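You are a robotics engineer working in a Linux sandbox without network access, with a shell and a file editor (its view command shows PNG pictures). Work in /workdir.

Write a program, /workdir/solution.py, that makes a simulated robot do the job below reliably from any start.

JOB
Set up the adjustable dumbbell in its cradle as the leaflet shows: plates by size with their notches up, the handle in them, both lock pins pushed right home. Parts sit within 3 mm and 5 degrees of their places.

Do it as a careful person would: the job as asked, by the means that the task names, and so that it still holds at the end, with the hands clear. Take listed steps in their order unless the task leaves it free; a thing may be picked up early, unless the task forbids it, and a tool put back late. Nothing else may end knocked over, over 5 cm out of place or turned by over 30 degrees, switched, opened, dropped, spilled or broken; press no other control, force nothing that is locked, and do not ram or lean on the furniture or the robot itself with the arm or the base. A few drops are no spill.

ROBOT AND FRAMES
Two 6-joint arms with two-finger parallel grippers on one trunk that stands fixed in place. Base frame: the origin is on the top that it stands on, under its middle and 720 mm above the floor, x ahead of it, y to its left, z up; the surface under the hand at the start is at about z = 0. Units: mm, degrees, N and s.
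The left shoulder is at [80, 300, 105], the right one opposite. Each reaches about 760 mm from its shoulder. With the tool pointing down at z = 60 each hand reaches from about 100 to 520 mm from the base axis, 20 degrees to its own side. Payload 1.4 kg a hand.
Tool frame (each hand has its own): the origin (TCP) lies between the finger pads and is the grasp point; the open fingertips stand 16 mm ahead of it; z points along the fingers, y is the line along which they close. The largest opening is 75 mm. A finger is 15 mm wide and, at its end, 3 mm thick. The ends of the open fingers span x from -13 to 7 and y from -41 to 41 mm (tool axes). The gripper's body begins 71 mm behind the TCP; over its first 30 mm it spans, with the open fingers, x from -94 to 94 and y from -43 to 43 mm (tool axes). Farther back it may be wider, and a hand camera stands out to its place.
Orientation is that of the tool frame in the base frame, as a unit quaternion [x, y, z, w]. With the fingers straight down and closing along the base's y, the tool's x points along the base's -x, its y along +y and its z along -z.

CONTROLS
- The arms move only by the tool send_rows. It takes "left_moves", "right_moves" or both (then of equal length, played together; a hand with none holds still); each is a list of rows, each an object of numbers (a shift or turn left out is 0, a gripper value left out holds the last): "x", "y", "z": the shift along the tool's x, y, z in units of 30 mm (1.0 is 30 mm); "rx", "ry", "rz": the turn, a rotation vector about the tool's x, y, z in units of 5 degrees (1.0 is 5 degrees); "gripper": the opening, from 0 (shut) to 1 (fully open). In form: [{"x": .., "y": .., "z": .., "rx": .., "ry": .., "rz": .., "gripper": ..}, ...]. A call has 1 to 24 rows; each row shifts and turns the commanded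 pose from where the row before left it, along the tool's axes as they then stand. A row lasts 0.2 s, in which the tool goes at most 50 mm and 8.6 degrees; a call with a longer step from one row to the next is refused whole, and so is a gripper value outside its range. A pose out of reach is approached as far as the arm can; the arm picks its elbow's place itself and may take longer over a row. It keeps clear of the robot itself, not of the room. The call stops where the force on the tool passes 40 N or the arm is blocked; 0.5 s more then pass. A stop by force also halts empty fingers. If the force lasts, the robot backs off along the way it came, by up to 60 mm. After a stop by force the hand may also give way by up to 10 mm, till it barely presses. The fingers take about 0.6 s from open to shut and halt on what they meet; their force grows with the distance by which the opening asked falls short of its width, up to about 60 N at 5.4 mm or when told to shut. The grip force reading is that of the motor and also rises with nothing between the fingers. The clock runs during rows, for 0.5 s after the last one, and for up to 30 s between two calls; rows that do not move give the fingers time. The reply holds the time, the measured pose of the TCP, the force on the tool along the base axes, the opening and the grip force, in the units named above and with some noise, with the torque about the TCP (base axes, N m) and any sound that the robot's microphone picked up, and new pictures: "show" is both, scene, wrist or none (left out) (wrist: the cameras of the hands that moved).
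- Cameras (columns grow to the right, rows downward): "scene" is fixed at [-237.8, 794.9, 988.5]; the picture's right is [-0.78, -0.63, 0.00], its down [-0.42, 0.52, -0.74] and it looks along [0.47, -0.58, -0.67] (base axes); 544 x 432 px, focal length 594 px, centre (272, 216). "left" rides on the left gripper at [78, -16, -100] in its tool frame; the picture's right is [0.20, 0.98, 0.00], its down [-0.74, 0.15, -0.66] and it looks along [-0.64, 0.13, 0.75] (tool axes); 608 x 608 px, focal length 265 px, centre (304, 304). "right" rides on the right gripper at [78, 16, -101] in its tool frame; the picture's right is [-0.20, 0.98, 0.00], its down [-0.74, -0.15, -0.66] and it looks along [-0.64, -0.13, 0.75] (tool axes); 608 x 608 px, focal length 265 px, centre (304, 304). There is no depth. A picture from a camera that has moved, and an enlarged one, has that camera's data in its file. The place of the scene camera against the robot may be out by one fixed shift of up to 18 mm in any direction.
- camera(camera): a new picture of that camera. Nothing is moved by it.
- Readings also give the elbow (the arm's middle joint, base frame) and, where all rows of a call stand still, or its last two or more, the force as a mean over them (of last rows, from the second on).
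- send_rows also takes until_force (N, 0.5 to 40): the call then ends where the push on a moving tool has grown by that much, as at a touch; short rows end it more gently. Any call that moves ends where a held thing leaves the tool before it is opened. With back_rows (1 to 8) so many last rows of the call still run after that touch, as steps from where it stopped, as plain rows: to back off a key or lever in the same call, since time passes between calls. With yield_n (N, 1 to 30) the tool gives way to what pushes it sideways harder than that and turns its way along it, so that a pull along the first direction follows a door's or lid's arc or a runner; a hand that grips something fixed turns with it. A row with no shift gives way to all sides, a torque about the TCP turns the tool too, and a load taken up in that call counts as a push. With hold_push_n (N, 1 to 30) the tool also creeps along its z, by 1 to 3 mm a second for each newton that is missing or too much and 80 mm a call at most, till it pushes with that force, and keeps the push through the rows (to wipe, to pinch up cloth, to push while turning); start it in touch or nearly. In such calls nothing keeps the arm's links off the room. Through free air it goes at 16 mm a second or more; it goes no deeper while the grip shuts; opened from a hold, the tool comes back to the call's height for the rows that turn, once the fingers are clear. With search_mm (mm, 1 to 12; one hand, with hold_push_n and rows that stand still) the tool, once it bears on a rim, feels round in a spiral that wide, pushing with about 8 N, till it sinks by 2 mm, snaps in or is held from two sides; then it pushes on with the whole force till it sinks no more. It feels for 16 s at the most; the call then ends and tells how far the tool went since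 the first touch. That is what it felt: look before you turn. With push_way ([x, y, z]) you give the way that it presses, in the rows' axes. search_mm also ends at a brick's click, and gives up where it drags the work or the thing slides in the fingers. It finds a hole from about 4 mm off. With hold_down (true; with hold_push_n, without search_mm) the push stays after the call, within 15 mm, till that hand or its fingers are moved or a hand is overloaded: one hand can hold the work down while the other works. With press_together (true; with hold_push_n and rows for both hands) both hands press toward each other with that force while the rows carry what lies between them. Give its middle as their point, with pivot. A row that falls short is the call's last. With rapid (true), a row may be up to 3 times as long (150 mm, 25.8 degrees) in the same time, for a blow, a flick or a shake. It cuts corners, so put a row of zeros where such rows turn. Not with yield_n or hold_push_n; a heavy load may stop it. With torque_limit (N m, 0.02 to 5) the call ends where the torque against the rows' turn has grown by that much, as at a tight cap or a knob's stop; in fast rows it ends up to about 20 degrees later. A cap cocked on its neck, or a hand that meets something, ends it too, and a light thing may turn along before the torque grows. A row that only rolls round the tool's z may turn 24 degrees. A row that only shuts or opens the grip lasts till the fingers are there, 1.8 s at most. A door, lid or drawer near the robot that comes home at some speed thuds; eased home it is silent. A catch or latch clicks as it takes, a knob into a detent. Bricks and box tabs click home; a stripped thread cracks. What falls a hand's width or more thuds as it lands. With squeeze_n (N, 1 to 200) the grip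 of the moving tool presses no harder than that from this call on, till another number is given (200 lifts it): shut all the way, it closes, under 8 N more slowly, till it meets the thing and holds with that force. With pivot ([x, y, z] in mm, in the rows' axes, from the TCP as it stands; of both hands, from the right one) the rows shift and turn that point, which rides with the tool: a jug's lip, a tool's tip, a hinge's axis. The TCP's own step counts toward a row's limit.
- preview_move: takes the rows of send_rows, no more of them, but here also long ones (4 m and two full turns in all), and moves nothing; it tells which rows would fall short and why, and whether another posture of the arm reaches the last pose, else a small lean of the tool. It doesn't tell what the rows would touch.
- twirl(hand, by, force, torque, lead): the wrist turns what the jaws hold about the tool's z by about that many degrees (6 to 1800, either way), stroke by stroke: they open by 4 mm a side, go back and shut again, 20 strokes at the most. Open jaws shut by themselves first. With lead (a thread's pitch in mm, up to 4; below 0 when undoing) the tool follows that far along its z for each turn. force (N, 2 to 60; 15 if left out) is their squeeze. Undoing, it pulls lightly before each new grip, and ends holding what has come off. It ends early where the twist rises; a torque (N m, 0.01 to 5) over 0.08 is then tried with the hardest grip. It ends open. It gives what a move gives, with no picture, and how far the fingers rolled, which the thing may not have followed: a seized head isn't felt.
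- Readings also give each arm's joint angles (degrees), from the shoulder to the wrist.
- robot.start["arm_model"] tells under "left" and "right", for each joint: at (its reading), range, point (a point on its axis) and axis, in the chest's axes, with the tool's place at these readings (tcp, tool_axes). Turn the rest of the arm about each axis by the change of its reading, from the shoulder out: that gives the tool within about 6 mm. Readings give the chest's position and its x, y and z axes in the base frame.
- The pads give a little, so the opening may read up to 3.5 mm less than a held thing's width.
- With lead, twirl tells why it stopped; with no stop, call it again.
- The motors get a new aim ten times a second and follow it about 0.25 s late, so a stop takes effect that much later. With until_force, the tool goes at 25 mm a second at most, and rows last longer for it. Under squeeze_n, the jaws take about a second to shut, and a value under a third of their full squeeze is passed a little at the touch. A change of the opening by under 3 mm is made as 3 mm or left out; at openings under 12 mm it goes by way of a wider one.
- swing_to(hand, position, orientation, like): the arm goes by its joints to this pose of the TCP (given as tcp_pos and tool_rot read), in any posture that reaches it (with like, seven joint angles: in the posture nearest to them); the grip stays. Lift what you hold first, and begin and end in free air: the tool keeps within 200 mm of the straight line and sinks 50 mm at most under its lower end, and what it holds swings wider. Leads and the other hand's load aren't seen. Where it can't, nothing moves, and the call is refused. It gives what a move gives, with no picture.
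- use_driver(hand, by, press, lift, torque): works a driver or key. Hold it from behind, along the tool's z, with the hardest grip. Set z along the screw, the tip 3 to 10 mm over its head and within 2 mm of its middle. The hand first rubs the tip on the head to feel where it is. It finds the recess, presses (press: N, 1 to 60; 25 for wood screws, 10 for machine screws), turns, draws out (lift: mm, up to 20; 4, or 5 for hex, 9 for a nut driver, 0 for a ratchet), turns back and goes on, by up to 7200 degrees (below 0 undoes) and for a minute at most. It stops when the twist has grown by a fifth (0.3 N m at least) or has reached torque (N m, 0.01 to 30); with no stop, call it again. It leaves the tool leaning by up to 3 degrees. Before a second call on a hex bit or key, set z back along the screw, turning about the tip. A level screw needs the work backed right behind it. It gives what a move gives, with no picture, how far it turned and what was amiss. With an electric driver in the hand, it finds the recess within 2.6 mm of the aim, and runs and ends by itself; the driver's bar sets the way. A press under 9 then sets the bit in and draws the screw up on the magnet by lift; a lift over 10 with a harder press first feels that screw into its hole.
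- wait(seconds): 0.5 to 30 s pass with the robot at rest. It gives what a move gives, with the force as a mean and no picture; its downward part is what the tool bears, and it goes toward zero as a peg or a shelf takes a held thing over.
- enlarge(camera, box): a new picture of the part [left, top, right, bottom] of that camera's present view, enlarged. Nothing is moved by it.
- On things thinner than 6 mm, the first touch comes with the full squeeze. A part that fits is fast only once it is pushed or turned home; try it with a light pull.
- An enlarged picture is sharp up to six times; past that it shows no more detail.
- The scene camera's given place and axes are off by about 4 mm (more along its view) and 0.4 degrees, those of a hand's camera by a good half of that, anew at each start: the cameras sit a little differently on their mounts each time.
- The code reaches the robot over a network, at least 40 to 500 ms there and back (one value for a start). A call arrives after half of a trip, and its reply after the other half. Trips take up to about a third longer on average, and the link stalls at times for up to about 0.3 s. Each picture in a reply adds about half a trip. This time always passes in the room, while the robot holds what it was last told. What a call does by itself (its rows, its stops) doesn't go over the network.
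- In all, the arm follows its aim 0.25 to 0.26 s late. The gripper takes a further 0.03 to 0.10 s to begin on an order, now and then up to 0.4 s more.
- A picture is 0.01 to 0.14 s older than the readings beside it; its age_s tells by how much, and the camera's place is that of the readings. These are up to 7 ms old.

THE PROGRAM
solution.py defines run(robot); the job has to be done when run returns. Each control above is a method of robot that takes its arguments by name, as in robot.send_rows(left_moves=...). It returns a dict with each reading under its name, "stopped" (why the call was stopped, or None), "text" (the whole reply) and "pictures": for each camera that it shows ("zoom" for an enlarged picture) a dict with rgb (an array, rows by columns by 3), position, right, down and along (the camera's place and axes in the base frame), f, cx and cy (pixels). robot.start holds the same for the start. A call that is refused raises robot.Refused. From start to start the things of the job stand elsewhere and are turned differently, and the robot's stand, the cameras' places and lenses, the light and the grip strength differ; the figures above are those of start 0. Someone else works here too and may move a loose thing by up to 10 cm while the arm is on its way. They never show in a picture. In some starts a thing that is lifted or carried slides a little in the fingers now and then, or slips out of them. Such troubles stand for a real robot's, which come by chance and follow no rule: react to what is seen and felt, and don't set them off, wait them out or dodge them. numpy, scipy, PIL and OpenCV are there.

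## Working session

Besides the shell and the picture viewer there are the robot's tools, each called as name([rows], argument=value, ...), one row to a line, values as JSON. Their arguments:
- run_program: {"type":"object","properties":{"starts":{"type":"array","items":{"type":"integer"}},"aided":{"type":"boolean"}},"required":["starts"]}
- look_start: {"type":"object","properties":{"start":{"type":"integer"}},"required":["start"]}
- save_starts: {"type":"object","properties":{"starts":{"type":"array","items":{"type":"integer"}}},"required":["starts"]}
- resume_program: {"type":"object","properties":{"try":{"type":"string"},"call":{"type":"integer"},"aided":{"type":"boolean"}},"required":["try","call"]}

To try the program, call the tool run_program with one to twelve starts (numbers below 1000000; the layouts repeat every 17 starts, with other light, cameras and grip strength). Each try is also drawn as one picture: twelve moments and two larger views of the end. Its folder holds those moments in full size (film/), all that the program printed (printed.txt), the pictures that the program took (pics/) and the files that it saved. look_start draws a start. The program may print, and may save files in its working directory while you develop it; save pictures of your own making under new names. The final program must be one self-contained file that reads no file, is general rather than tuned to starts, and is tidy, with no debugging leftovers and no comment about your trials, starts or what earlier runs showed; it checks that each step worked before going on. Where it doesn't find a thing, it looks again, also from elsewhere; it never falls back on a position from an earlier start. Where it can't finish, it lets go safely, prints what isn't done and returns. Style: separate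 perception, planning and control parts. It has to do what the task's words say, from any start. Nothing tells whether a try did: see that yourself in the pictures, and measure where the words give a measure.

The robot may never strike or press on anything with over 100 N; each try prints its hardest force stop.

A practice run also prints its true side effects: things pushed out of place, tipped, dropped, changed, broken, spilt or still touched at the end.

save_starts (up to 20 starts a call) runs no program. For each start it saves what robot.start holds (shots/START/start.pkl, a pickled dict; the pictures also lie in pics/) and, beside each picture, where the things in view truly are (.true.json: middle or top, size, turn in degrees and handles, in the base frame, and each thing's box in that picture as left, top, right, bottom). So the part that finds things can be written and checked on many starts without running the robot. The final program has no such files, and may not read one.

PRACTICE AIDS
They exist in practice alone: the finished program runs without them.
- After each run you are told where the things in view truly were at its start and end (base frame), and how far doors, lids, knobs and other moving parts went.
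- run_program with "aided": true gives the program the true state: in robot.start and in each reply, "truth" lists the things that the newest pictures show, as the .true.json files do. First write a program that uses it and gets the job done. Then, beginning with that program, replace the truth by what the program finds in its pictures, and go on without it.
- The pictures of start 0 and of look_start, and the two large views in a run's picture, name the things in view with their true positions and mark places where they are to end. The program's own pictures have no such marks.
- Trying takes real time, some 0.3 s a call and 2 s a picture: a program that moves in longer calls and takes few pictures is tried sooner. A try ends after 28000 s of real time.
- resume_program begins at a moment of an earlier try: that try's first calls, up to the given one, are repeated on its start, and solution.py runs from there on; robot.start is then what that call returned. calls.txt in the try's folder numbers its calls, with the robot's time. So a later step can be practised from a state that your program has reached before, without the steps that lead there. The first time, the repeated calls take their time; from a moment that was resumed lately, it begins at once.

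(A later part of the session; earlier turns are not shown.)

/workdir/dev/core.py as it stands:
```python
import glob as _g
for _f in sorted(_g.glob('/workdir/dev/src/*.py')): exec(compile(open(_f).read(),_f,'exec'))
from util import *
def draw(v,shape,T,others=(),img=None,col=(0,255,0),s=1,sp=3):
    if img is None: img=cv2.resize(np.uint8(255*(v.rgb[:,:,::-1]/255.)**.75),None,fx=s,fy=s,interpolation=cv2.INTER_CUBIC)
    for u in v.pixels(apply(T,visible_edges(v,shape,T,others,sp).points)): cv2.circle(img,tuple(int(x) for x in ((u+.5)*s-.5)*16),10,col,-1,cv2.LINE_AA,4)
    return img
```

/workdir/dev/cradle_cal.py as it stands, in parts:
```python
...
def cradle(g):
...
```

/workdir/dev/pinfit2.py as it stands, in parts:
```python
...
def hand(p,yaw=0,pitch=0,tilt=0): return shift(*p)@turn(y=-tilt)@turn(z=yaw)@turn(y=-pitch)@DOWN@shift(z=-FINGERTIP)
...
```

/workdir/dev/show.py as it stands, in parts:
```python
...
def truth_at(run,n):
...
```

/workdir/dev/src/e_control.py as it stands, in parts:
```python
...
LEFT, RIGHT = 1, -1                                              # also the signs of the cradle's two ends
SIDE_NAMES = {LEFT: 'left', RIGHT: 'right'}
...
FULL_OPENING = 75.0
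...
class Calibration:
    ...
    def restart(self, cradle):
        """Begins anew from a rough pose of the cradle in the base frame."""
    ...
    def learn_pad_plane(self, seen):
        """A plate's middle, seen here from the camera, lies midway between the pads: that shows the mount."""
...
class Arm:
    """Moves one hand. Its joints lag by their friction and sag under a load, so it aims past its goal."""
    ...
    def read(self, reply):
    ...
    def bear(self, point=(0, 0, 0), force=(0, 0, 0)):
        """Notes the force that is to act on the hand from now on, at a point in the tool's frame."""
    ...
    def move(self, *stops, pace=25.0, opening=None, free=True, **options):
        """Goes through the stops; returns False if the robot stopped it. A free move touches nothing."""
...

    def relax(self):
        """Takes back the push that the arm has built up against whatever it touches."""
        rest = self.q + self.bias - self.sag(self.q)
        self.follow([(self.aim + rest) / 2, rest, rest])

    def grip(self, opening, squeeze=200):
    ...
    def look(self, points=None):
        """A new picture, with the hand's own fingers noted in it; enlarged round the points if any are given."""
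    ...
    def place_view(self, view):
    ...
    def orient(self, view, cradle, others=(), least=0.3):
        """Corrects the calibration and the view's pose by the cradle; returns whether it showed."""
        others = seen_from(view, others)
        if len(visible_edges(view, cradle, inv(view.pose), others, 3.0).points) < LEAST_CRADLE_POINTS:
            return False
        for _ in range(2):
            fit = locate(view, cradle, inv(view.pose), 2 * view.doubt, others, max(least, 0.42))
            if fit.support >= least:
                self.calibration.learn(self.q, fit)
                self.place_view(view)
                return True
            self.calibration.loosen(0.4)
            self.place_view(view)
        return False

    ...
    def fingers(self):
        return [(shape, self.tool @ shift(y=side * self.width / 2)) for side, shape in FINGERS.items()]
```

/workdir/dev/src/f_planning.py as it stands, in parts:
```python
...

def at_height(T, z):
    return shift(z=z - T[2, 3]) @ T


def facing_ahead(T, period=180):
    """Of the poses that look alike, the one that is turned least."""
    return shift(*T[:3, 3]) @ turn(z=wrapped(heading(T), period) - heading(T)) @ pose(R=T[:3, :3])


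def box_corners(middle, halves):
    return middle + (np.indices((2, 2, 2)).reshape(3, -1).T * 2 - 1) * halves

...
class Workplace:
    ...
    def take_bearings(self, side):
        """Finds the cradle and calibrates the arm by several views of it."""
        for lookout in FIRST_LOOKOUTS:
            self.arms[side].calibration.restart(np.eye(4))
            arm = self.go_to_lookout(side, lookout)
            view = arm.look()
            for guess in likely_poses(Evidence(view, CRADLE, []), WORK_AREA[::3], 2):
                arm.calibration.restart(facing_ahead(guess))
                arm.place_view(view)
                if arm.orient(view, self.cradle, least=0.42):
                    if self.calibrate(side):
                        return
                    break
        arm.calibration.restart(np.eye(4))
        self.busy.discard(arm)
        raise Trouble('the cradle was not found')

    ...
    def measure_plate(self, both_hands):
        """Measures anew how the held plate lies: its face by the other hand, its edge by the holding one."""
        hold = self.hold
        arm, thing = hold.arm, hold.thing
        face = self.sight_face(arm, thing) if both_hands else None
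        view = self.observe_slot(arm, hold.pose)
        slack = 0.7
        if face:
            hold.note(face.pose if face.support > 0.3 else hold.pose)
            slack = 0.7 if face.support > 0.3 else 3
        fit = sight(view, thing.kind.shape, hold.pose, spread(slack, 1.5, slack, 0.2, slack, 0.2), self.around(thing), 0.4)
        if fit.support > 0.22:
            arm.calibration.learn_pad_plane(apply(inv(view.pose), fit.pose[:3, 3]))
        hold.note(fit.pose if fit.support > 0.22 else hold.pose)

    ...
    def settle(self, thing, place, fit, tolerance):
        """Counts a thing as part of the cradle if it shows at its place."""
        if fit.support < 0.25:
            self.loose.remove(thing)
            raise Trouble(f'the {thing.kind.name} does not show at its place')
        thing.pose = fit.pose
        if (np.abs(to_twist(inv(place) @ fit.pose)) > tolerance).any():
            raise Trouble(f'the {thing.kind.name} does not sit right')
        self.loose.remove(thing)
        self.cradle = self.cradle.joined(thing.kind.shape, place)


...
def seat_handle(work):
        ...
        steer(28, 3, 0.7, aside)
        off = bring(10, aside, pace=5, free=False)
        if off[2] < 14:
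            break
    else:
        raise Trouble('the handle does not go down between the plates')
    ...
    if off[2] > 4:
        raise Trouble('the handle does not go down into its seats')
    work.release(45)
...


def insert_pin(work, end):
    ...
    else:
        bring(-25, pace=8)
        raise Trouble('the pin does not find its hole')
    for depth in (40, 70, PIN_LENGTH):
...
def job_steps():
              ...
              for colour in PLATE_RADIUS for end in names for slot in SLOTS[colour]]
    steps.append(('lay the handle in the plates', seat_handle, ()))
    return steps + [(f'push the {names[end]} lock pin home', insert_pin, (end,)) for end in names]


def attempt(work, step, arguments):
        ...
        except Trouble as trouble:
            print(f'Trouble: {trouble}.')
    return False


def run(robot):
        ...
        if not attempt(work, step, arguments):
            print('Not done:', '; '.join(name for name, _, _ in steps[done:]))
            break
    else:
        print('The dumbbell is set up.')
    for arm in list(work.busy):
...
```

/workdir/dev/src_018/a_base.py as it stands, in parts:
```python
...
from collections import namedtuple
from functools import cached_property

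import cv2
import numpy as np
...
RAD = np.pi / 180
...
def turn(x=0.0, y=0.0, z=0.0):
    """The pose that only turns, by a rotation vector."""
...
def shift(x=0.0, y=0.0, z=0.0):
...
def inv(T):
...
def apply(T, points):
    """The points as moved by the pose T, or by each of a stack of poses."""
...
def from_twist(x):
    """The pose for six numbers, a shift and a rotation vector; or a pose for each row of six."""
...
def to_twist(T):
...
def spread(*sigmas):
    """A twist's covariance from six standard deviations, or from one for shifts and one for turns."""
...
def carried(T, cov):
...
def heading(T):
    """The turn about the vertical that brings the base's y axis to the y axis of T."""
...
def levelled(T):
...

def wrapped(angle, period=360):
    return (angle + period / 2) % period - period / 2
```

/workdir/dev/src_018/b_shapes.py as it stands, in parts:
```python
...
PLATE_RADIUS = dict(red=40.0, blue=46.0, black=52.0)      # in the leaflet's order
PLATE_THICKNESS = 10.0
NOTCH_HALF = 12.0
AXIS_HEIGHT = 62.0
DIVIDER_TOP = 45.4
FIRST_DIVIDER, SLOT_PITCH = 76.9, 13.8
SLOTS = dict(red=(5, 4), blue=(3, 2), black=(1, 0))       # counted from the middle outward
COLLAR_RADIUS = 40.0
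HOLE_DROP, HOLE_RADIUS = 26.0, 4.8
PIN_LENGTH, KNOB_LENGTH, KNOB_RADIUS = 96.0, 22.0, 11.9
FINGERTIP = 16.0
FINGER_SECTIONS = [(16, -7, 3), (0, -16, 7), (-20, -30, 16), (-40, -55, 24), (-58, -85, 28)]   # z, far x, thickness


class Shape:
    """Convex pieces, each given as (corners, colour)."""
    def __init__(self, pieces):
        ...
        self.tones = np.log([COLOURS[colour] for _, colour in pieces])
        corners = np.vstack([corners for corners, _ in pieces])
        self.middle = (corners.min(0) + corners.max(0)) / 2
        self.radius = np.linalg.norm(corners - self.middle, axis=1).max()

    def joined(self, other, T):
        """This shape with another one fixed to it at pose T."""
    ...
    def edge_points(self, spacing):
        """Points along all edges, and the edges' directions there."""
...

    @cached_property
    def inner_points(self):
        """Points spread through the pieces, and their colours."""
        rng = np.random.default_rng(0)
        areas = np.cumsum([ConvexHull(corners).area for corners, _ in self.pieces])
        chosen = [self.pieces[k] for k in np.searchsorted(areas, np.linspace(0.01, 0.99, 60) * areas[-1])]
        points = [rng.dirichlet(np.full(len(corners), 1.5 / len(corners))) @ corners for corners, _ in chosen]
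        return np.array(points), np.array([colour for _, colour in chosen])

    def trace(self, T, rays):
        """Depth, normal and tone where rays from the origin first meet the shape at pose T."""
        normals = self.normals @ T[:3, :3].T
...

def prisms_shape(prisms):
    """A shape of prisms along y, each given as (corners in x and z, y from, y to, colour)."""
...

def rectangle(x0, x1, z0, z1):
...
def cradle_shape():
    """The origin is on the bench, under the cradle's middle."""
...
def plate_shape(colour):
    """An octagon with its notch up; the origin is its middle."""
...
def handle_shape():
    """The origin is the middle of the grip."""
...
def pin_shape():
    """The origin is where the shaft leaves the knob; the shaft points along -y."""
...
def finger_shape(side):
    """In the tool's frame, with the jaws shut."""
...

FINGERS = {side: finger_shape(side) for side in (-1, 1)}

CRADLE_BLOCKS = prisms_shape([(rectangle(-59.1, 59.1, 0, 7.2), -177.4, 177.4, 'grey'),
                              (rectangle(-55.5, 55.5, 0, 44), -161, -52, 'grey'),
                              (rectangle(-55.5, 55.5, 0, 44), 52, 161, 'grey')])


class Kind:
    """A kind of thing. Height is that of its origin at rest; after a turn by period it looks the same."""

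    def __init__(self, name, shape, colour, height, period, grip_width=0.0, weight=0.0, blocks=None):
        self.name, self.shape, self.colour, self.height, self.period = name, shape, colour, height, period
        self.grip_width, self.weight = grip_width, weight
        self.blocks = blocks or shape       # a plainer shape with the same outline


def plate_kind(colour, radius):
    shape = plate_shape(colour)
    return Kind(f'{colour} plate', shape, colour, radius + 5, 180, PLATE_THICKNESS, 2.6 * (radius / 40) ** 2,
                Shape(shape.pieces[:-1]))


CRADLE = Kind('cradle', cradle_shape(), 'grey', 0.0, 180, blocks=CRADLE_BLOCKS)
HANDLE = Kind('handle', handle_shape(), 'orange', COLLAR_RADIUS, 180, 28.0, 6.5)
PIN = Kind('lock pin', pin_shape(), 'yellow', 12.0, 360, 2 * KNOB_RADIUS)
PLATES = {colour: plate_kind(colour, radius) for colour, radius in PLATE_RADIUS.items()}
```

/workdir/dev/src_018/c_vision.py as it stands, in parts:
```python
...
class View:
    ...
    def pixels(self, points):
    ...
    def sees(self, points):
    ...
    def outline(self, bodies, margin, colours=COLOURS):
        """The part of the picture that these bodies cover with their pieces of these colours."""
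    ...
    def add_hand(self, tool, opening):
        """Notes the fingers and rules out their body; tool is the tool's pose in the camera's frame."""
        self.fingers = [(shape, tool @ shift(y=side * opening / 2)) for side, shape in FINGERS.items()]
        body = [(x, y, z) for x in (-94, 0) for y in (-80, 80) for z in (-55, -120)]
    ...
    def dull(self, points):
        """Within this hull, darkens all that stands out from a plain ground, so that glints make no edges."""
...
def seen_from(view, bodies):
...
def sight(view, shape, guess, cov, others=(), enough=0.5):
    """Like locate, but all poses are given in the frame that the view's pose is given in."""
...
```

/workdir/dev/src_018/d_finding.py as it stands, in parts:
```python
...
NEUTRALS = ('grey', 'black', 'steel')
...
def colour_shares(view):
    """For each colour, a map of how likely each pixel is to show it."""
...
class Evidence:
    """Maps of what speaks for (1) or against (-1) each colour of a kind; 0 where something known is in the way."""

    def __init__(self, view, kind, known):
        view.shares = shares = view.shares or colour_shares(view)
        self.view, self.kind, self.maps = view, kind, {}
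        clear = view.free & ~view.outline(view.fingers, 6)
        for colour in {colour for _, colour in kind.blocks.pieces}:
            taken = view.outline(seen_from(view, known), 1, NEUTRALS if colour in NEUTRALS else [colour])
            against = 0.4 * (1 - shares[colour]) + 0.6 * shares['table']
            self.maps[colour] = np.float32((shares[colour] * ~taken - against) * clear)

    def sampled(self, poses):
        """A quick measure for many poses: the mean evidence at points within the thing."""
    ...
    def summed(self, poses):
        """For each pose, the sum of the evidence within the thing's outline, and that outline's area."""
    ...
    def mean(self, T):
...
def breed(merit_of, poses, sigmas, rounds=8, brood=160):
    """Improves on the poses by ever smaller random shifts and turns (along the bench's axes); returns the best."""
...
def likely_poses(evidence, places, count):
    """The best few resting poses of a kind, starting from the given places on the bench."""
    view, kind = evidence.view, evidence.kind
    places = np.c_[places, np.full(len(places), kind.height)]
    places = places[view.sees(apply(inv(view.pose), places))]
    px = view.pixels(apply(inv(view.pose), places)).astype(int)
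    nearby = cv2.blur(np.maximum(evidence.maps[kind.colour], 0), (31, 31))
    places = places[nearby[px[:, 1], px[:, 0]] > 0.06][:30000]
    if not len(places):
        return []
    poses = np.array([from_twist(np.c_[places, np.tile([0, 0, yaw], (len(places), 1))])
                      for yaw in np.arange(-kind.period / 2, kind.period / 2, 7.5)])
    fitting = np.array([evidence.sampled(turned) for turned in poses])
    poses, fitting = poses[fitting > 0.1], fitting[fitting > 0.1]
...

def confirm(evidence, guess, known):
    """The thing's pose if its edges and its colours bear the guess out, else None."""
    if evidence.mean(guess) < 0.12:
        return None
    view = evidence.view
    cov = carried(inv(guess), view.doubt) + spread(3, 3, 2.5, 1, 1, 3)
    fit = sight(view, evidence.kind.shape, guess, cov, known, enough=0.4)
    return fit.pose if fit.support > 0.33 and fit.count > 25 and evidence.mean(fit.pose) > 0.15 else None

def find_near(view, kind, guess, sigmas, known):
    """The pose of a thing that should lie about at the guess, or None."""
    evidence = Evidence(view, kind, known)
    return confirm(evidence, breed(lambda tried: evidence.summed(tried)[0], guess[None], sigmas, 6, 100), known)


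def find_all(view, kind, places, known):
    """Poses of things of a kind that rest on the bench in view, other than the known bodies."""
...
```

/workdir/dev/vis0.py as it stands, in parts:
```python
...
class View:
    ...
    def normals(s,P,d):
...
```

```bash
cd /workdir/runs; for s in 106 101 112; do echo == $s; sed -n "/seat_handle/,/insert_pin/p" 019_start$s/log.txt | grep -v "orient" | cut -c1-150 | sed -n 12,60p; done | head -120
```

```text
== 106
  sight 300 orange 0.47 154 [-146.9  -20.2  171.1   -2.4   -0.2   -1.8] true-est [-4.1  0.2  1.9] y-92.0 t2
  go 301 l [ -4. 244. 227.] err [ 0.9  1.2 -1.5  0.4  0.3  0.1] F [-0.4 -0.1 -1.5] w 75.0 
  go 302 r [ -2.   2. 169.] err [ 1.9 -1.4  2.9  0.1 -0.1 -0.1] F [-0.8 -2.2 -8. ] w 26.9 
  sight 303 orange 0.42 163 [  1.3   0.5 170.7   0.2   0.    0.1] true-est [-2.3 -0.5  2.3] y-89.0 t1
  sight 304 orange 0.60 178 [ -0.7  -1.5 172.2   0.8  -0.    0.6] true-est [-0.3  1.5  0.8] y-89.0 t1
  go 305 r [  1.   4. 162.] err [-1.7  1.  -0.6  0.2  0.   0.1] F [ 0.6  0.2 -5.8] w 26.9 
  sight 306 orange 0.45 163 [  1.8   2.8 161.1  -0.4   0.   -0.5] true-est [-1.8 -0.8  2.9] y-90.0 t0
  sight 307 orange 0.52 185 [  0.4   1.  162.7   0.    0.1  -0.4] true-est [-0.4  1.   1.3] y-90.0 t0
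  go 308 r [  1.   4. 128.] err [ 3.3  1.8 18.1  2.5 -2.1  0. ] F [0.9 0.1 0.5] w 26.9 
  sight 309 orange 0.52 166 [  4.8   5.7 146.6   4.5  -2.2   1.2] true-est [-1.8 -0.7  2.4] y-89.0 t5
  sight 310 orange 0.56 171 [  3.6   4.6 147.5   5.   -2.1   1.3] true-est [-0.6  0.4  1.5] y-89.0 t5
  go 311 r [  0.   4. 128.] err [ 1.6  3.7 18.1  2.8 -1.9  0. ] F [-2.8 -2.9  2.7] w 26.9 
  sight 312 orange 0.50 168 [  4.2   5.2 146.    5.3  -2.4   0.5] true-est [-2.2 -1.2  2. ] y-89.0 t6
  sight 313 orange 0.54 170 [  2.8   4.1 146.6   5.5  -2.4   0.6] true-est [-0.8 -0.1  1.4] y-89.0 t6
  go 314 r [  0.   4. 127.] err [ 1.9  3.6 21.7  2.7 -1.9 -0.2] F [-1.9 -3.3  9.1] w 26.9 
  sight 315 orange 0.49 168 [  3.7   6.4 149.1   2.8  -2.2  -0.2] true-est [-2.7 -0.4  1.9] y-90.0 t4
  sight 316 orange 0.48 176 [  2.1   5.4 150.    3.   -2.1  -0.2] true-est [-1.1  0.6  1. ] y-90.0 t4
  go 317 r [  0.   4. 126.] err [ 3.1  3.  22.6  2.8 -2.2  0. ] F [-4.8 -4.6 16.4] w 26.9 
  sight 318 orange 0.49 167 [  4.1   6.4 148.8   3.   -2.6   0.1] true-est [-2.1 -0.4  1.2] y-90.0 t4
  sight 319 orange 0.51 184 [  2.7   5.5 149.4   3.3  -2.4   0.3] true-est [-0.7  0.5  0.6] y-90.0 t4
  go 320 r [ 0.  4. 94.] err [-0.8  3.6 54.4  6.1 -3.5 -0.3] F [ 0.  -0.5 -0.3] w 26.9 STOPPED stopped in row 13 (right hand): the arm was blocked; th
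time: 480.1
left_tcp_pos: [350.9, 226.4, 224.9]
left_tool_rot: [0.693, 0.638, -0.121, 0.312]
left_contact_force: [-0.6, 0.6, -0.7]
left_wrist_torque: [0.03, 0.01, 0.0]
left_width: 75.0
left_gripper_force: 0.0
left_joint angles: [2.7, -7.7, 0.0, 92.4, 77.0, 54.8, -86.2]
left_elbow: [45.0, 301.0, 367.
  grip 321 0 26.9 
TROUBLE 321 the right arm was stopped: None
== ('seat_handle', ()) call 321 t 480.9 real 550
  go 322 r [ -0.   8. 171.] err [  2.3   1.9 -14.6  -1.    0.7  -0. ] F [-0.9 -2.7 -3.4] w 26.9 
  sight 323 orange 0.48 171 [  5.6   6.8 154.5  -1.   -0.1  -0.8] true-est [-2.6  0.2  0.5] y-90.0 t1
  go 324 l [ -4. 244. 227.] err [-1.  -2.1  1.  -0.1 -0.7 -0.6] F [0.5 0.7 1. ] w 75.0 
  go 325 r [ -2.   2. 170.] err [ -5.7  -5.  -17.5  -2.5   3.5   0. ] F [ 0.6  1.3 -5.7] w 26.9 
  sight 326 orange 0.52 160 [ -6.4  -3.3 150.7  -2.5   3.6   0. ] true-est [-2.6  1.3  0.3] y-89.0 t5
  sight 327 orange 0.52 190 [ -9.7  -3.9 150.7  -2.5   3.6   0.6] true-est [-0.3  0.9  0.3] y-89.0 t5
  go 328 r [  2.   3. 165.] err [-0.4  0.6 -1.3 -0.3  0.8  0. ] F [-0.2 -0.5 -6.7] w 26.9 
  sight 329 orange 0.52 166 [  3.    3.1 162.4  -0.3   0.7  -0.3] true-est [-3.   0.9  0.6] y-90.0 t1
  sight 330 orange 0.57 192 [  0.2   2.3 162.1  -0.1   0.9   0.1] true-est [-0.2  1.7  0.9] y-90.0 t1
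  go 331 r [  1.   3. 164.] err [-2.2  1.4 -4.1 -0.2  0.5  0.3] F [ 0.2  2.2 -5.2] w 26.9 
  sight 332 orange 0.51 166 [  2.4   2.7 158.5  -0.3   0.   -0.4] true-est [-2.4  0.3  0.5] y-90.0 t1
  sight 333 orange 0.56 192 [ -0.2   1.4 158.6   0.    0.2  -0. ] true-est [0.2 1.6 0.4] y-90.0 t1
  go 334 r [  1.   4. 131.] err [ 0.6  0.7 20.1  2.5 -1.7 -0.1] F [-0.2  1.   1.5] w 26.9 
  sight 335 orange 0.48 164 [  3.3   4.3 149.6   2.4  -2.1  -0.4] true-est [-2.3 -0.3  1.4] y-90.0 t3
  sight 336 orange 0.50 178 [  0.9   3.  150.    2.6  -2.   -0. ] true-est [0.1 1.  1. ] y-90.0 t3
  go 337 r [  1.   4. 129.] err [ 0.6  1.6 20.3  2.7 -2.2  0. ] F [-2.7 -2.8  6. ] w 26.9 
== 101
  sight 298 orange 0.63 165 [-120.7   12.7  172.2   -0.5    0.3   -3.6] true-est [-1.3  0.3  0.8] y-94.0 t1
  go 299 l [ -4. 244. 227.] err [ 1.5  1.  -1.3 -0.1 -0.1  0. ] F [-0.4 -0.6 -0.1] w 74.6 
  go 300 r [ -0.   2. 168.] err [ 1.8  1.   1.   0.2 -0.4 -0.2] F [-0.6 -0.4 -6.3] w 26.9 
  sight 301 orange 0.60 161 [  1.4   3.7 169.6   0.1  -0.3   0.1] true-est [-1.4  0.3  1.4] y-90.0 t1
  sight 302 orange 0.61 187 [  0.5   2.4 169.9   0.2  -0.4   0.1] true-est [-0.5  1.6  1.1] y-90.0 t1
  go 303 r [  1.   3. 163.] err [ 0.3 -1.   1.3 -0.  -0.   0.1] F [ 0.   0.8 -5.6] w 26.9 
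  sight 304 orange 0.60 161 [  1.4   2.6 164.3  -0.4   0.2   0.2] true-est [-1.4 -0.6  0.7] y-90.0 t1
  sight 305 orange 0.59 190 [  0.5   1.4 164.5  -0.2   0.1   0.1] true-est [-0.5  0.6  0.5] y-90.0 t1
  go 306 r [  1.   3. 129.] err [ 0.9  0.4 -2.6 -0.4  0.5 -0.1] F [ 1.7  2.1 -5. ] w 26.9 
  sight 307 orange 0.64 164 [  2.5   3.4 126.2  -0.7   0.5  -0.1] true-est [-0.5 -0.4  0.8] y-90.0 t1
  sight 308 orange 0.57 187 [  1.8   2.2 126.4  -0.5   0.5  -0.3] true-est [0.2 0.8 0.6] y-90.0 t1
  go 309 r [  1.   3. 128.] err [-0.3  1.  -1.5  0.1  0.1  0.4] F [ 0.9  1.6 -4.8] w 26.9 
  sight 310 orange 0.64 163 [  2.2   3.1 126.8  -0.2  -0.    0.2] true-est [-1.2 -0.1  0.2] y-90.0 t1
  sight 311 orange 0.57 188 [  1.4   2.1 126.9   0.   -0.    0. ] true-est [-0.4  0.9  0.1] y-90.0 t1
  go 312 r [  1.   3. 127.] err [ 1.3 -1.6 -0.5  0.1  0.1 -0.1] F [ 2.5  2.7 -5.2] w 26.9 
  sight 313 orange 0.64 161 [  1.7   2.4 126.3  -0.2   0.    0.2] true-est [-0.7 -0.4  0.7] y-90.0 t1
  sight 314 orange 0.57 186 [  0.8   1.5 126.7   0.    0.   -0. ] true-est [0.2 0.5 0.3] y-90.0 t1
  go 315 r [ 1.  3. 93.] err [-0.8 -1.3  1.5 -0.4 -0.   0. ] F [ 0.9 -0.1 -4.4] w 26.9 
  sight 316 orange 0.64 134 [ 0.8  0.8 94.8 -0.6 -0.1  0. ] true-est [-0.8  0.2  1.2] y-90.0 t1
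  sight 317 orange 0.50 187 [ 0.2 -0.1 95.2 -0.7 -0.2  0. ] true-est [-0.2  1.1  0.8] y-90.0 t1
  go 318 r [ 1.  3. 72.] err [-0.2 -2.   4.6 -0.3 -0.3 -0. ] F [ 0.3  0.  -4.4] w 26.9 
  sight 319 orange 0.65 118 [ 1.   1.  77.  -0.5 -0.6 -0. ] true-est [-1.  0.  1.] y-90.0 t1
  sight 320 orange 0.53 154 [ 0.2  0.5 77.  -0.5 -0.7  0.1] true-est [-0.2  0.5  1. ] y-90.0 t1
  go 321 r [ 1.  2. 93.] err [ 0.5 -0.9 -0.3 -0.2 -0.   0.1] F [-0.3 -0.3 -7.4] w 26.9 
  sight 322 orange 0.67 142 [ 1.2  2.1 92.  -0.4 -0.1 -0. ] true-est [-1.2 -0.1  1. ] y-90.0 t1
  sight 323 orange 0.49 187 [ 0.2  1.  92.4 -0.4 -0.1  0.1] true-est [-0.2  1.   0.6] y-90.0 t1
  go 324 r [ 1.  3. 92.] err [-0.2 -0.6  0.  -0.3 -0.   0.2] F [ 1.5  1.9 -6.2] w 26.9 
  sight 325 orange 0.68 145 [ 1.2  2.3 91.8 -0.3 -0.2 -0.1] true-est [-1.2 -0.3  1.2] y-90.0 t1
  sight 326 orange 0.50 187 [ 0.3  1.2 92.4 -0.3 -0.1  0.1] true-est [-0.3  0.8  0.6] y-90.0 t1
  go 327 r [ 1.  3. 91.] err [-0.4 -0.5  0.9 -0.3 -0.1  0.2] F [ 0.9  1.  -6. ] w 26.9 
  sight 328 orange 0.68 143 [ 1.2  2.4 91.9 -0.3 -0.3 -0.1] true-est [-1.2 -0.4  1.1] y-90.0 t1
  sight 329 orange 0.50 186 [ 0.4  1.2 92.5 -0.3 -0.2  0.1] true-est [-0.4  0.8  0.5] y-90.0 t1
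  go 330 r [ 1.  3. 90.] err [-0.1 -0.6  2.  -0.3 -0.2  0.2] F [ 0.1  1.6 -5.5] w 26.9 
  sight 331 orange 0.69 143 [ 1.1  2.4 91.8 -0.2 -0.3 -0.1] true-est [-1.1 -0.4  1.2] y-90.0 t1
  sight 332 orange 0.50 186 [ 0.3  1.3 92.5 -0.2 -0.3  0.1] true-est [-0.3  0.7  0.5] y-90.0 t1
  go 333 r [ 1.  3. 72.] err [-0.   0.4 10.4  0.6 -0.4 -0.1] F [-1.5 -1.2  2. ] w 26.9 
  sight 334 orange 0.67 141 [ 1.2  3.8 83.   1.  -0.6 -0. ] true-est [-1.2 -0.8  1. ] y-90.0 t1
  sight 335 orange 0.56 171 [ 0.5  2.8 83.5  1.1 -0.6  0.2] true-est [-0.5  0.2  0.5] y-90.0 t1
  go 336 r [ 0.  4. 93.] err [-0.2  0.5 -2.6  0.3  0.1  0.2] F [-1.2 -1.9 -7. ] w 26.9 
  sight 337 orange 0.70 148 [ 1.2  4.2 89.5  0.1  0.1 -0.1] true-est [-1.2 -0.2  1.5] y-90.0 t0
  sight 338 orange 0.51 187 [ 0.4  3.1 90.   0.3  0.1  0.1] true-est [-0.4  0.9  1. ] y-90.0 t0
  go 339 r [ 0.  4. 92.] err [-0.6  0.5  3.5  0.3  0.2  0.1] F [ 1.  -0.1 -6.8] w 26.9 
  sight 340 orange 0.70 156 [ 1.   4.3 94.8 -0.   0.1 -0.2] true-est [-1.  -0.3  1.2] y-90.0 t0
  sight 341 orange 0.54 181 [ 0.2  3.2 95.6  0.1  0.1 -0. ] true-est [-0.2  0.8  0.4] y-90.0 t0
  go 342 r [ 1.  4. 91.] err [ 0.2 -0.1  3.9  0.2  0.1 -0.1] F [ 0.5  1.  -5.4] w 26.9 
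  sight 343 orange 0.69 156 [ 1.2  4.4 94.5 -0.   0.1 -0.1] true-est [-1.2 -0.4  1.5] y-90.0 t0
  sight 344 orange 0.54 179 [ 0.2  3.2 95.3  0.1  0.1 -0.1] true-est [-0.2  0.8  0.7] y-90.0 t0
  go 345 r [ 1.  4. 90.] err [-0.7  0.4  3.   0.2  0.1  0.1] F [-0.7  1.7 -5.1] w 26.9 
  sight 346 orange 0.70 153 [ 1.1  4.3 92.6 -0.  -0.  -0.1] true-est [-1.1 -0.3  1.4] y-90.0 t0
== 112
  sight 292 orange 0.62 164 [-150.1    7.5  171.5    0.1    1.    14.8] true-est [-0.9  0.5 -0.5] y105.0 t0
  go 293 l [ -4. 244. 227.] err [ 1.6  0.8 -0.7  0.1  0.3  0.1] F [ 0.3 -0.2 -1.4] w 74.6 
  go 294 r [ -1.  -2. 170.] err [ 0.5  1.2  2.   0.2 -0.1  0.2] F [-1.1 -2.2 -7.4] w 27.1 
  sight 295 orange 0.56 161 [  2.4   0.4 168.9   0.3  -0.6   0.2] true-est [-1.4 -0.4  1.1] y90.0 t2
  sight 296 orange 0.66 178 [  1.1  -1.  168.9   0.5  -0.7   0.2] true-est [-0.1  1.   1.1] y90.0 t2
  go 297 r [  0.  -1. 166.] err [-2.5  2.   0.4  0.2 -0.   0.4] F [ 1.1  0.4 -6. ] w 27.1 
  sight 298 orange 0.56 161 [  1.4   0.3 163.6  -0.   -0.4   0. ] true-est [-1.4 -0.3  0.4] y90.0 t1
  sight 299 orange 0.63 197 [  0.1  -1.  163.5   0.2  -0.5  -0.1] true-est [-0.1  1.   0.5] y90.0 t1
  go 300 r [  0.  -1. 132.] err [-1.1  0.9 -2.4 -0.1  0.1 -0.1] F [ 0.1 -1.1 -5.8] w 27.1 
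  sight 301 orange 0.66 163 [  2.1   0.8 125.4  -0.3  -0.1  -0.1] true-est [-2.1 -0.8  1.6] y90.0 t1
  sight 302 orange 0.63 199 [  0.3  -0.7 126.   -0.   -0.2  -0.2] true-est [-0.3  0.7  1. ] y90.0 t1
  go 303 r [ 0. -1. 96.] err [-1.6 -0.1  0.7 -0.2  0.2  0.2] F [-0.8  0.4 -5.7] w 27.1 
  sight 304 orange 0.67 131 [ 1.5 -0.1 93.2 -0.3 -0.1  0.1] true-est [-1.5  0.1  1.8] y90.0 t1
  sight 305 orange 0.54 214 [-0.1 -1.3 93.7 -0.2 -0.   0. ] true-est [0.1 0.3 1.3] y90.0 t1
  go 306 r [ 0. -1. 95.] err [-1.2  0.1  0.4 -0.2  0.3  0.1] F [-0.2  0.4 -4.3] w 27.1 
  sight 307 orange 0.68 130 [ 1.4 -0.2 92.2 -0.2 -0.2  0. ] true-est [-1.4 -0.8  1.8] y90.0 t1
  sight 308 orange 0.55 192 [-0.1 -1.2 92.6 -0.1 -0.2 -0. ] true-est [0.1 0.2 1.4] y90.0 t1
  go 309 r [ 0. -1. 94.] err [-0.6  1.   1.3  0.1 -0.  -0.1] F [-1.8 -1.1 -5.9] w 27.1 
  sight 310 orange 0.70 131 [ 1.8  0.3 91.5 -0.  -0.2 -0.1] true-est [-1.8 -0.3  1.5] y90.0 t1
```

```bash
cd /workdir/dev; export OMP_NUM_THREADS=1 OPENBLAS_NUM_THREADS=1; python3 -W ignore - <<'P'
from show import *
for t in truth_at('019_start104',158):
    if 'medium' in t['name'] or 'pin' in t['name'] or 'handle' in t['name'] or 'plate' not in t['name']: print(t)
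P
```

```text
{'name': 'medium weight plate', 'centre': [541.0, 224.0, 5.0], 'size': [10.0, 92.0, 92.0], 'yaw': -47.0, 'tilt': 90, 'foot_top_z': [0.0, 10.0]}
{'name': 'medium weight plate', 'centre': [351.0, 55.0, 62.0], 'size': [10.0, 92.0, 92.0], 'yaw': -90.0, 'tilt': 0, 'foot_top_z': [16.0, 108.0]}
{'name': 'lock pin', 'centre': [230.0, 218.0, 12.0], 'size': [24.0, 24.0, 118.0], 'yaw': -1.0, 'tilt': 90, 'foot_top_z': [0.0, 24.0]}
{'name': 'medium weight plate', 'centre': [455.0, -288.0, 51.0], 'size': [10.0, 92.0, 92.0], 'yaw': -90.0, 'tilt': 0, 'foot_top_z': [5.0, 97.0]}
{'name': 'medium weight plate', 'centre': [455.0, -402.0, 51.0], 'size': [10.0, 92.0, 92.0], 'yaw': -90.0, 'tilt': 0, 'foot_top_z': [5.0, 97.0]}
{'name': 'lock pin', 'centre': [230.0, -358.0, 12.0], 'size': [24.0, 24.0, 118.0], 'yaw': -179.0, 'tilt': 90, 'foot_top_z': [0.0, 24.0]}
{'name': 'dumbbell handle', 'centre': [249.0, -92.0, 40.0], 'size': [324.0, 80.0, 80.0], 'yaw': 87.0, 'tilt': 0, 'foot_top_z': [0.0, 80.0]}
{'name': 'steel handle weight', 'centre': [230.0, 445.0, 50.0], 'size': [12.0, 12.0, 90.0], 'yaw': -90.0, 'tilt': 0, 'foot_top_z': [5.0, 95.0]}
```

```bash
cd /workdir/dev; rm -rf src_019; cp -r src src_019
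python3 - <<'P'
import re
def sub(f,a,b,n=1):
    s=open(f).read();assert s.count(a)>=1,(f,a);open(f,'w').write(s.replace(a,b,n))
f='src/a_base.py'
sub(f,'''def wrapped(angle, period=360):
    return (angle + period / 2) % period - period / 2
''','''def at_height(T, z):
    return shift(z=z - T[2, 3]) @ T


def angle_between(a, b):
    return np.linalg.norm(to_twist(inv(a) @ b)[3:])


def box_corners(middle, halves):
    return middle + (np.indices((2, 2, 2)).reshape(3, -1).T * 2 - 1) * halves
''')
f='src/b_shapes.py'
sub(f,'''        corners = np.vstack([corners for corners, _ in pieces])
        self.middle = (corners.min(0) + corners.max(0)) / 2
        self.radius = np.linalg.norm(corners - self.middle, axis=1).max()
''','''        self.corners = np.vstack([corners for corners, _ in pieces])
        self.halves = np.ptp(self.corners, axis=0) / 2
        self.middle = self.corners.min(0) + self.halves
        self.radius = np.linalg.norm(self.corners - self.middle, axis=1).max()
''')
sub(f,'''    @cached_property
    def inner_points(self):''','''    @cached_property
    def wire(self):
        return np.vstack([self.corners, self.edge_points(7)[0]])

    def distance(self, points):
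        """About how far the nearest of the points lies outside the shape; below zero if it lies inside."""
        points = points[(np.abs(points - self.middle) < self.halves + WIDE_GAP).all(1)]
        return np.maximum.reduceat(points @ self.normals.T - self.offsets, self.first, 1).min(initial=WIDE_GAP)

    @cached_property
    def inner_points(self):''')
sub(f,'''def prisms_shape(prisms):''','''def gap(bodies, others):
    """The least gap that the bodies leave to the others and to the bench. A body is (shape, pose)."""
    gaps = [apply(A, a.corners)[:, 2].min() for a, A in bodies]
    for (a, A), (b, B) in product(bodies, others):
        if np.linalg.norm(apply(A, a.middle) - apply(B, b.middle)) < a.radius + b.radius + WIDE_GAP:
            gaps += [a.distance(apply(inv(A) @ B, b.wire)), b.distance(apply(inv(B) @ A, a.wire))]
    return min(WIDE_GAP, *gaps)


def prisms_shape(prisms):''')
sub(f,'''FINGERTIP = 16.0
''','''FINGERTIP = 16.0
WIDE_GAP = 15.0
''')
s=open(f).read();k=s.index('FINGERS = {side')
s=s[:k]+'''FINGERS = {side: finger_shape(side) for side in (-1, 1)}
PALM = prisms_shape([(rectangle(-94, 94, -125, -71), -45, 45, 'black'),
                     (rectangle(-45, 45, -200, -125), -45, 45, 'black')])


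def finger_bodies(tool, opening):
    return [(shape, tool @ shift(y=side * opening / 2)) for side, shape in FINGERS.items()]


CRADLE_BLOCKS = prisms_shape([(rectangle(-59.1, 59.1, 0, 7.2), -177.4, 177.4, 'grey'),
                              (rectangle(-55.5, 55.5, 0, 44), -161, -52, 'grey'),
                              (rectangle(-55.5, 55.5, 0, 44), 52, 161, 'grey')])
RACK_CELL = prisms_shape([(rectangle(-30, 30, 0, 5), -19, 19, 'wood'),
                          (rectangle(-29, 29, 5, 25), -19, -6, 'wood'), (rectangle(-29, 29, 5, 25), 6, 19, 'wood')])
LEAFLET_ROOM = prisms_shape([([(172, 0), (370, 0), (370, 272)], -290, 290, 'table')])    # it leans behind the cradle


class Kind:
    """A kind of thing. Height is that of its origin as it is laid out; alike lists turns that don't show."""

    def __init__(self, name, shape, colour, height, alike, weight=0.0, blocks=None, holder=None):
        self.name, self.shape, self.colour, self.height = name, shape, colour, height
        self.alike, self.weight, self.holder = np.array(alike), weight, holder
        self.blocks = blocks or shape       # a plainer shape with the same outline

    def plainest(self, T):
        """Of the poses that look like T, the one that is most upright and turned least."""
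        return max(T @ self.alike, key=lambda T: 10 * T[2, 2] + T[1, 1])


EITHER_WAY = [turn(), turn(z=180)]
EIGHT_ROLLS = [turn(y=roll) for roll in range(0, 360, 45)]


def plate_kind(colour, radius):
    shape = plate_shape(colour)
    return Kind(f'{colour} plate', shape, colour, radius + 5, EITHER_WAY, 2.6 * (radius / 40) ** 2,
                Shape(shape.pieces[:-1]), RACK_CELL)


CRADLE = Kind('cradle', cradle_shape(), 'grey', 0.0, EITHER_WAY, blocks=CRADLE_BLOCKS)
HANDLE = Kind('handle', handle_shape(), 'orange', COLLAR_RADIUS, [a @ b for a in EITHER_WAY for b in EIGHT_ROLLS], 6.5)
PIN = Kind('lock pin', pin_shape(), 'yellow', 12.0, [turn(y=roll) for roll in range(0, 360, 2)])
PLATES = {colour: plate_kind(colour, radius) for colour, radius in PLATE_RADIUS.items()}
'''
open(f,'w').write(s)
sub('src/a_base.py','from functools import cached_property\n','from functools import cached_property\nfrom itertools import product\n')
sub('src/c_vision.py',"self.fingers = [(shape, tool @ shift(y=side * opening / 2)) for side, shape in FINGERS.items()]","self.fingers = finger_bodies(tool, opening)")
f='src/d_finding.py'
sub(f,'''    def __init__(self, view, kind, known):
        view.shares = shares = view.shares or colour_shares(view)
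        self.view, self.kind, self.maps = view, kind, {}
        clear = view.free & ~view.outline(view.fingers, 6)
        for colour in {colour for _, colour in kind.blocks.pieces}:
            taken = view.outline(seen_from(view, known), 1, NEUTRALS if colour in NEUTRALS else [colour])
            against = 0.4 * (1 - shares[colour]) + 0.6 * shares['table']
            self.maps[colour] = np.float32((shares[colour] * ~taken - against) * clear)
''','''    def __init__(self, view, kind, known, may_hide=False):
        view.shares = shares = view.shares or colour_shares(view)
        self.view, self.kind, self.maps = view, kind, {}
        clear = view.free & ~view.outline(view.fingers, 6)
        doubtful = may_hide and view.outline(seen_from(view, known), 1)
        for colour in {colour for _, colour in kind.blocks.pieces}:
            taken = view.outline(seen_from(view, known), 1, NEUTRALS if colour in NEUTRALS else [colour])
            against = np.where(doubtful, 0.12, 0.4) * (1 - shares[colour]) + 0.6 * shares['table']
            self.maps[colour] = np.float32((shares[colour] * ~taken - against) * clear)

    def nearby(self, places):
        """How much of the kind's main colour shows round each of these places."""
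        points = apply(inv(self.view.pose), places)
        px = np.clip(self.view.pixels(points), 0, self.view.size - 1).astype(int)
        share = cv2.blur(np.maximum(self.maps[self.kind.colour], 0), (31, 31))
        return share[px[:, 1], px[:, 0]] * self.view.sees(points)
''')
sub(f,'''    view, kind = evidence.view, evidence.kind
    places = np.c_[places, np.full(len(places), kind.height)]
    places = places[view.sees(apply(inv(view.pose), places))]
    px = view.pixels(apply(inv(view.pose), places)).astype(int)
    nearby = cv2.blur(np.maximum(evidence.maps[kind.colour], 0), (31, 31))
    places = places[nearby[px[:, 1], px[:, 0]] > 0.06][:30000]
    if not len(places):
        return []
    poses = np.array([from_twist(np.c_[places, np.tile([0, 0, yaw], (len(places), 1))])
                      for yaw in np.arange(-kind.period / 2, kind.period / 2, 7.5)])
''','''    kind = evidence.kind
    places = np.c_[places, np.full(len(places), kind.height)]
    places = places[evidence.nearby(places) > 0.06][:30000]
    if not len(places):
        return []
    yaws = [yaw for yaw in np.arange(-180, 180, 7.5) if np.allclose(kind.plainest(turn(z=yaw)), turn(z=yaw))]
    poses = np.array([from_twist(np.c_[places, np.tile([0, 0, yaw], (len(places), 1))]) for yaw in yaws])
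''')
sub(f,'''def confirm(evidence, guess, known):
    """The thing's pose if its edges and its colours bear the guess out, else None."""
    if evidence.mean(guess) < 0.12:
        return None
    view = evidence.view
    cov = carried(inv(guess), view.doubt) + spread(3, 3, 2.5, 1, 1, 3)
''','''def confirm(evidence, guess, known, tilt=1.0):
    """The thing's pose if its edges and its colours bear the guess out, else None."""
    if evidence.mean(guess) < 0.12:
        return None
    view = evidence.view
    cov = carried(inv(guess), view.doubt) + spread(3, 3, 2.5, tilt, tilt, 3)
''')
sub(f,'''def find_near(view, kind, guess, sigmas, known):
    """The pose of a thing that should lie about at the guess, or None."""
    evidence = Evidence(view, kind, known)
    return confirm(evidence, breed(lambda tried: evidence.summed(tried)[0], guess[None], sigmas, 6, 100), known)
''','''def find_near(view, kind, guess, slack, known, strayed):
    """The pose of a thing that should lie about at the guess, or None. One that has strayed may be tilted."""
    evidence = Evidence(view, kind, known, strayed)
    guess = breed(lambda tried: evidence.summed(tried)[0], guess[None], [slack, slack, 0, 0, 0, 0.7 * slack], 6, 100)
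    return confirm(evidence, guess, known, 3.0 if strayed else 1.0)
''')
open(f,'a').write('''

STRAY_PLACES = np.mgrid[-300:301:10, -300:301:10, 5:130:10].reshape(3, -1).T.astype(float)


def mean_evidence(evidences, T):
    """How well several views together bear out a pose, and the thing's area in each."""
    sums, areas = np.hstack([evidence.summed(T[None]) for evidence in evidences])
    return sums.sum() / max(areas.sum(), 1), areas


def likely_stray(evidences, places, odds):
    """The pose, turned in any way, that fits the colours in all views best near these places."""
    kind, rng = evidences[0].kind, np.random.default_rng(0)
    hull = kind.shape.corners[ConvexHull(kind.shape.corners).vertices]

    def unburied(poses):
        poses[:, 2, 3] -= np.minimum(apply(poses, hull)[..., 2].min(1), 0)
        return poses

    def quick(poses):
        return sum(evidence.sampled(unburied(poses)) for evidence in evidences)

    def exact(poses):
        return sum(evidence.summed(unburied(poses))[0] for evidence in evidences)

    turns = Rotation.from_quat(rng.standard_normal((8000, 4))).as_rotvec(degrees=True)
    poses = from_twist(np.c_[rng.choice(places, len(turns), p=odds / odds.sum()), turns])
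    guess = breed(quick, poses, np.repeat([10, 14], 3), 8, 1500)
    guess = breed(exact, guess @ EIGHT_ROLLS, np.repeat([7, 10], 3))
    return breed(exact, guess @ EIGHT_ROLLS, np.repeat([3, 4], 3), 6, 100)


def find_stray(views, kind, near, known):
    """The pose of a thing that may lie in any way round a place, or None. Two views must bear it out."""
    evidences = [Evidence(view, kind, known, True) for view in views]
    places = STRAY_PLACES + [near[0], near[1], 0]
    votes = np.sort([evidence.nearby(places) for evidence in evidences], axis=0)[:-1].sum(0)
    for _ in range(3):
        if votes.max() < 0.1:
            break
        close = np.linalg.norm(places - places[votes.argmax()], axis=1) < 50
        place, cov, witnesses = likely_stray(evidences, places[close], votes[close] ** 2), spread(4, 5), 0
        votes[close] = 0
        for k in np.argsort(-mean_evidence(evidences, place)[1])[:3]:
            doubt = carried(inv(place), views[k].doubt)
            fit = sight(views[k], kind.shape, place, cov + doubt, known, enough=0.4)
            if fit.support > 0.3 and fit.count > 25:
                place, cov, witnesses = fit.pose, fit.cov + doubt + spread(1, 1), witnesses + 1
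        if witnesses >= 2 and mean_evidence(evidences, place)[0] > 0.2:
            return kind.plainest(place)
    return None
''')
f='src/e_control.py'
sub(f,'''    def relax(self):''','''    def solve(self, tool):
        """Joint angles for a pose, or for the nearest one within the joints' limits."""
        return self.calibration.joints(tool, self.chain.at)

    def reaches(self, tool):
        return np.abs(to_twist(inv(tool) @ self.calibration.tool(self.solve(tool)))).max() < 0.5

    def way(self, start, goal):
        """Stops along a straight line, with the hand turning the way that its joints allow."""
        count = int(angle_between(start, goal) // 40) * 3
        joints = np.linspace(self.solve(start), self.solve(goal), count + 2)[1:-1]
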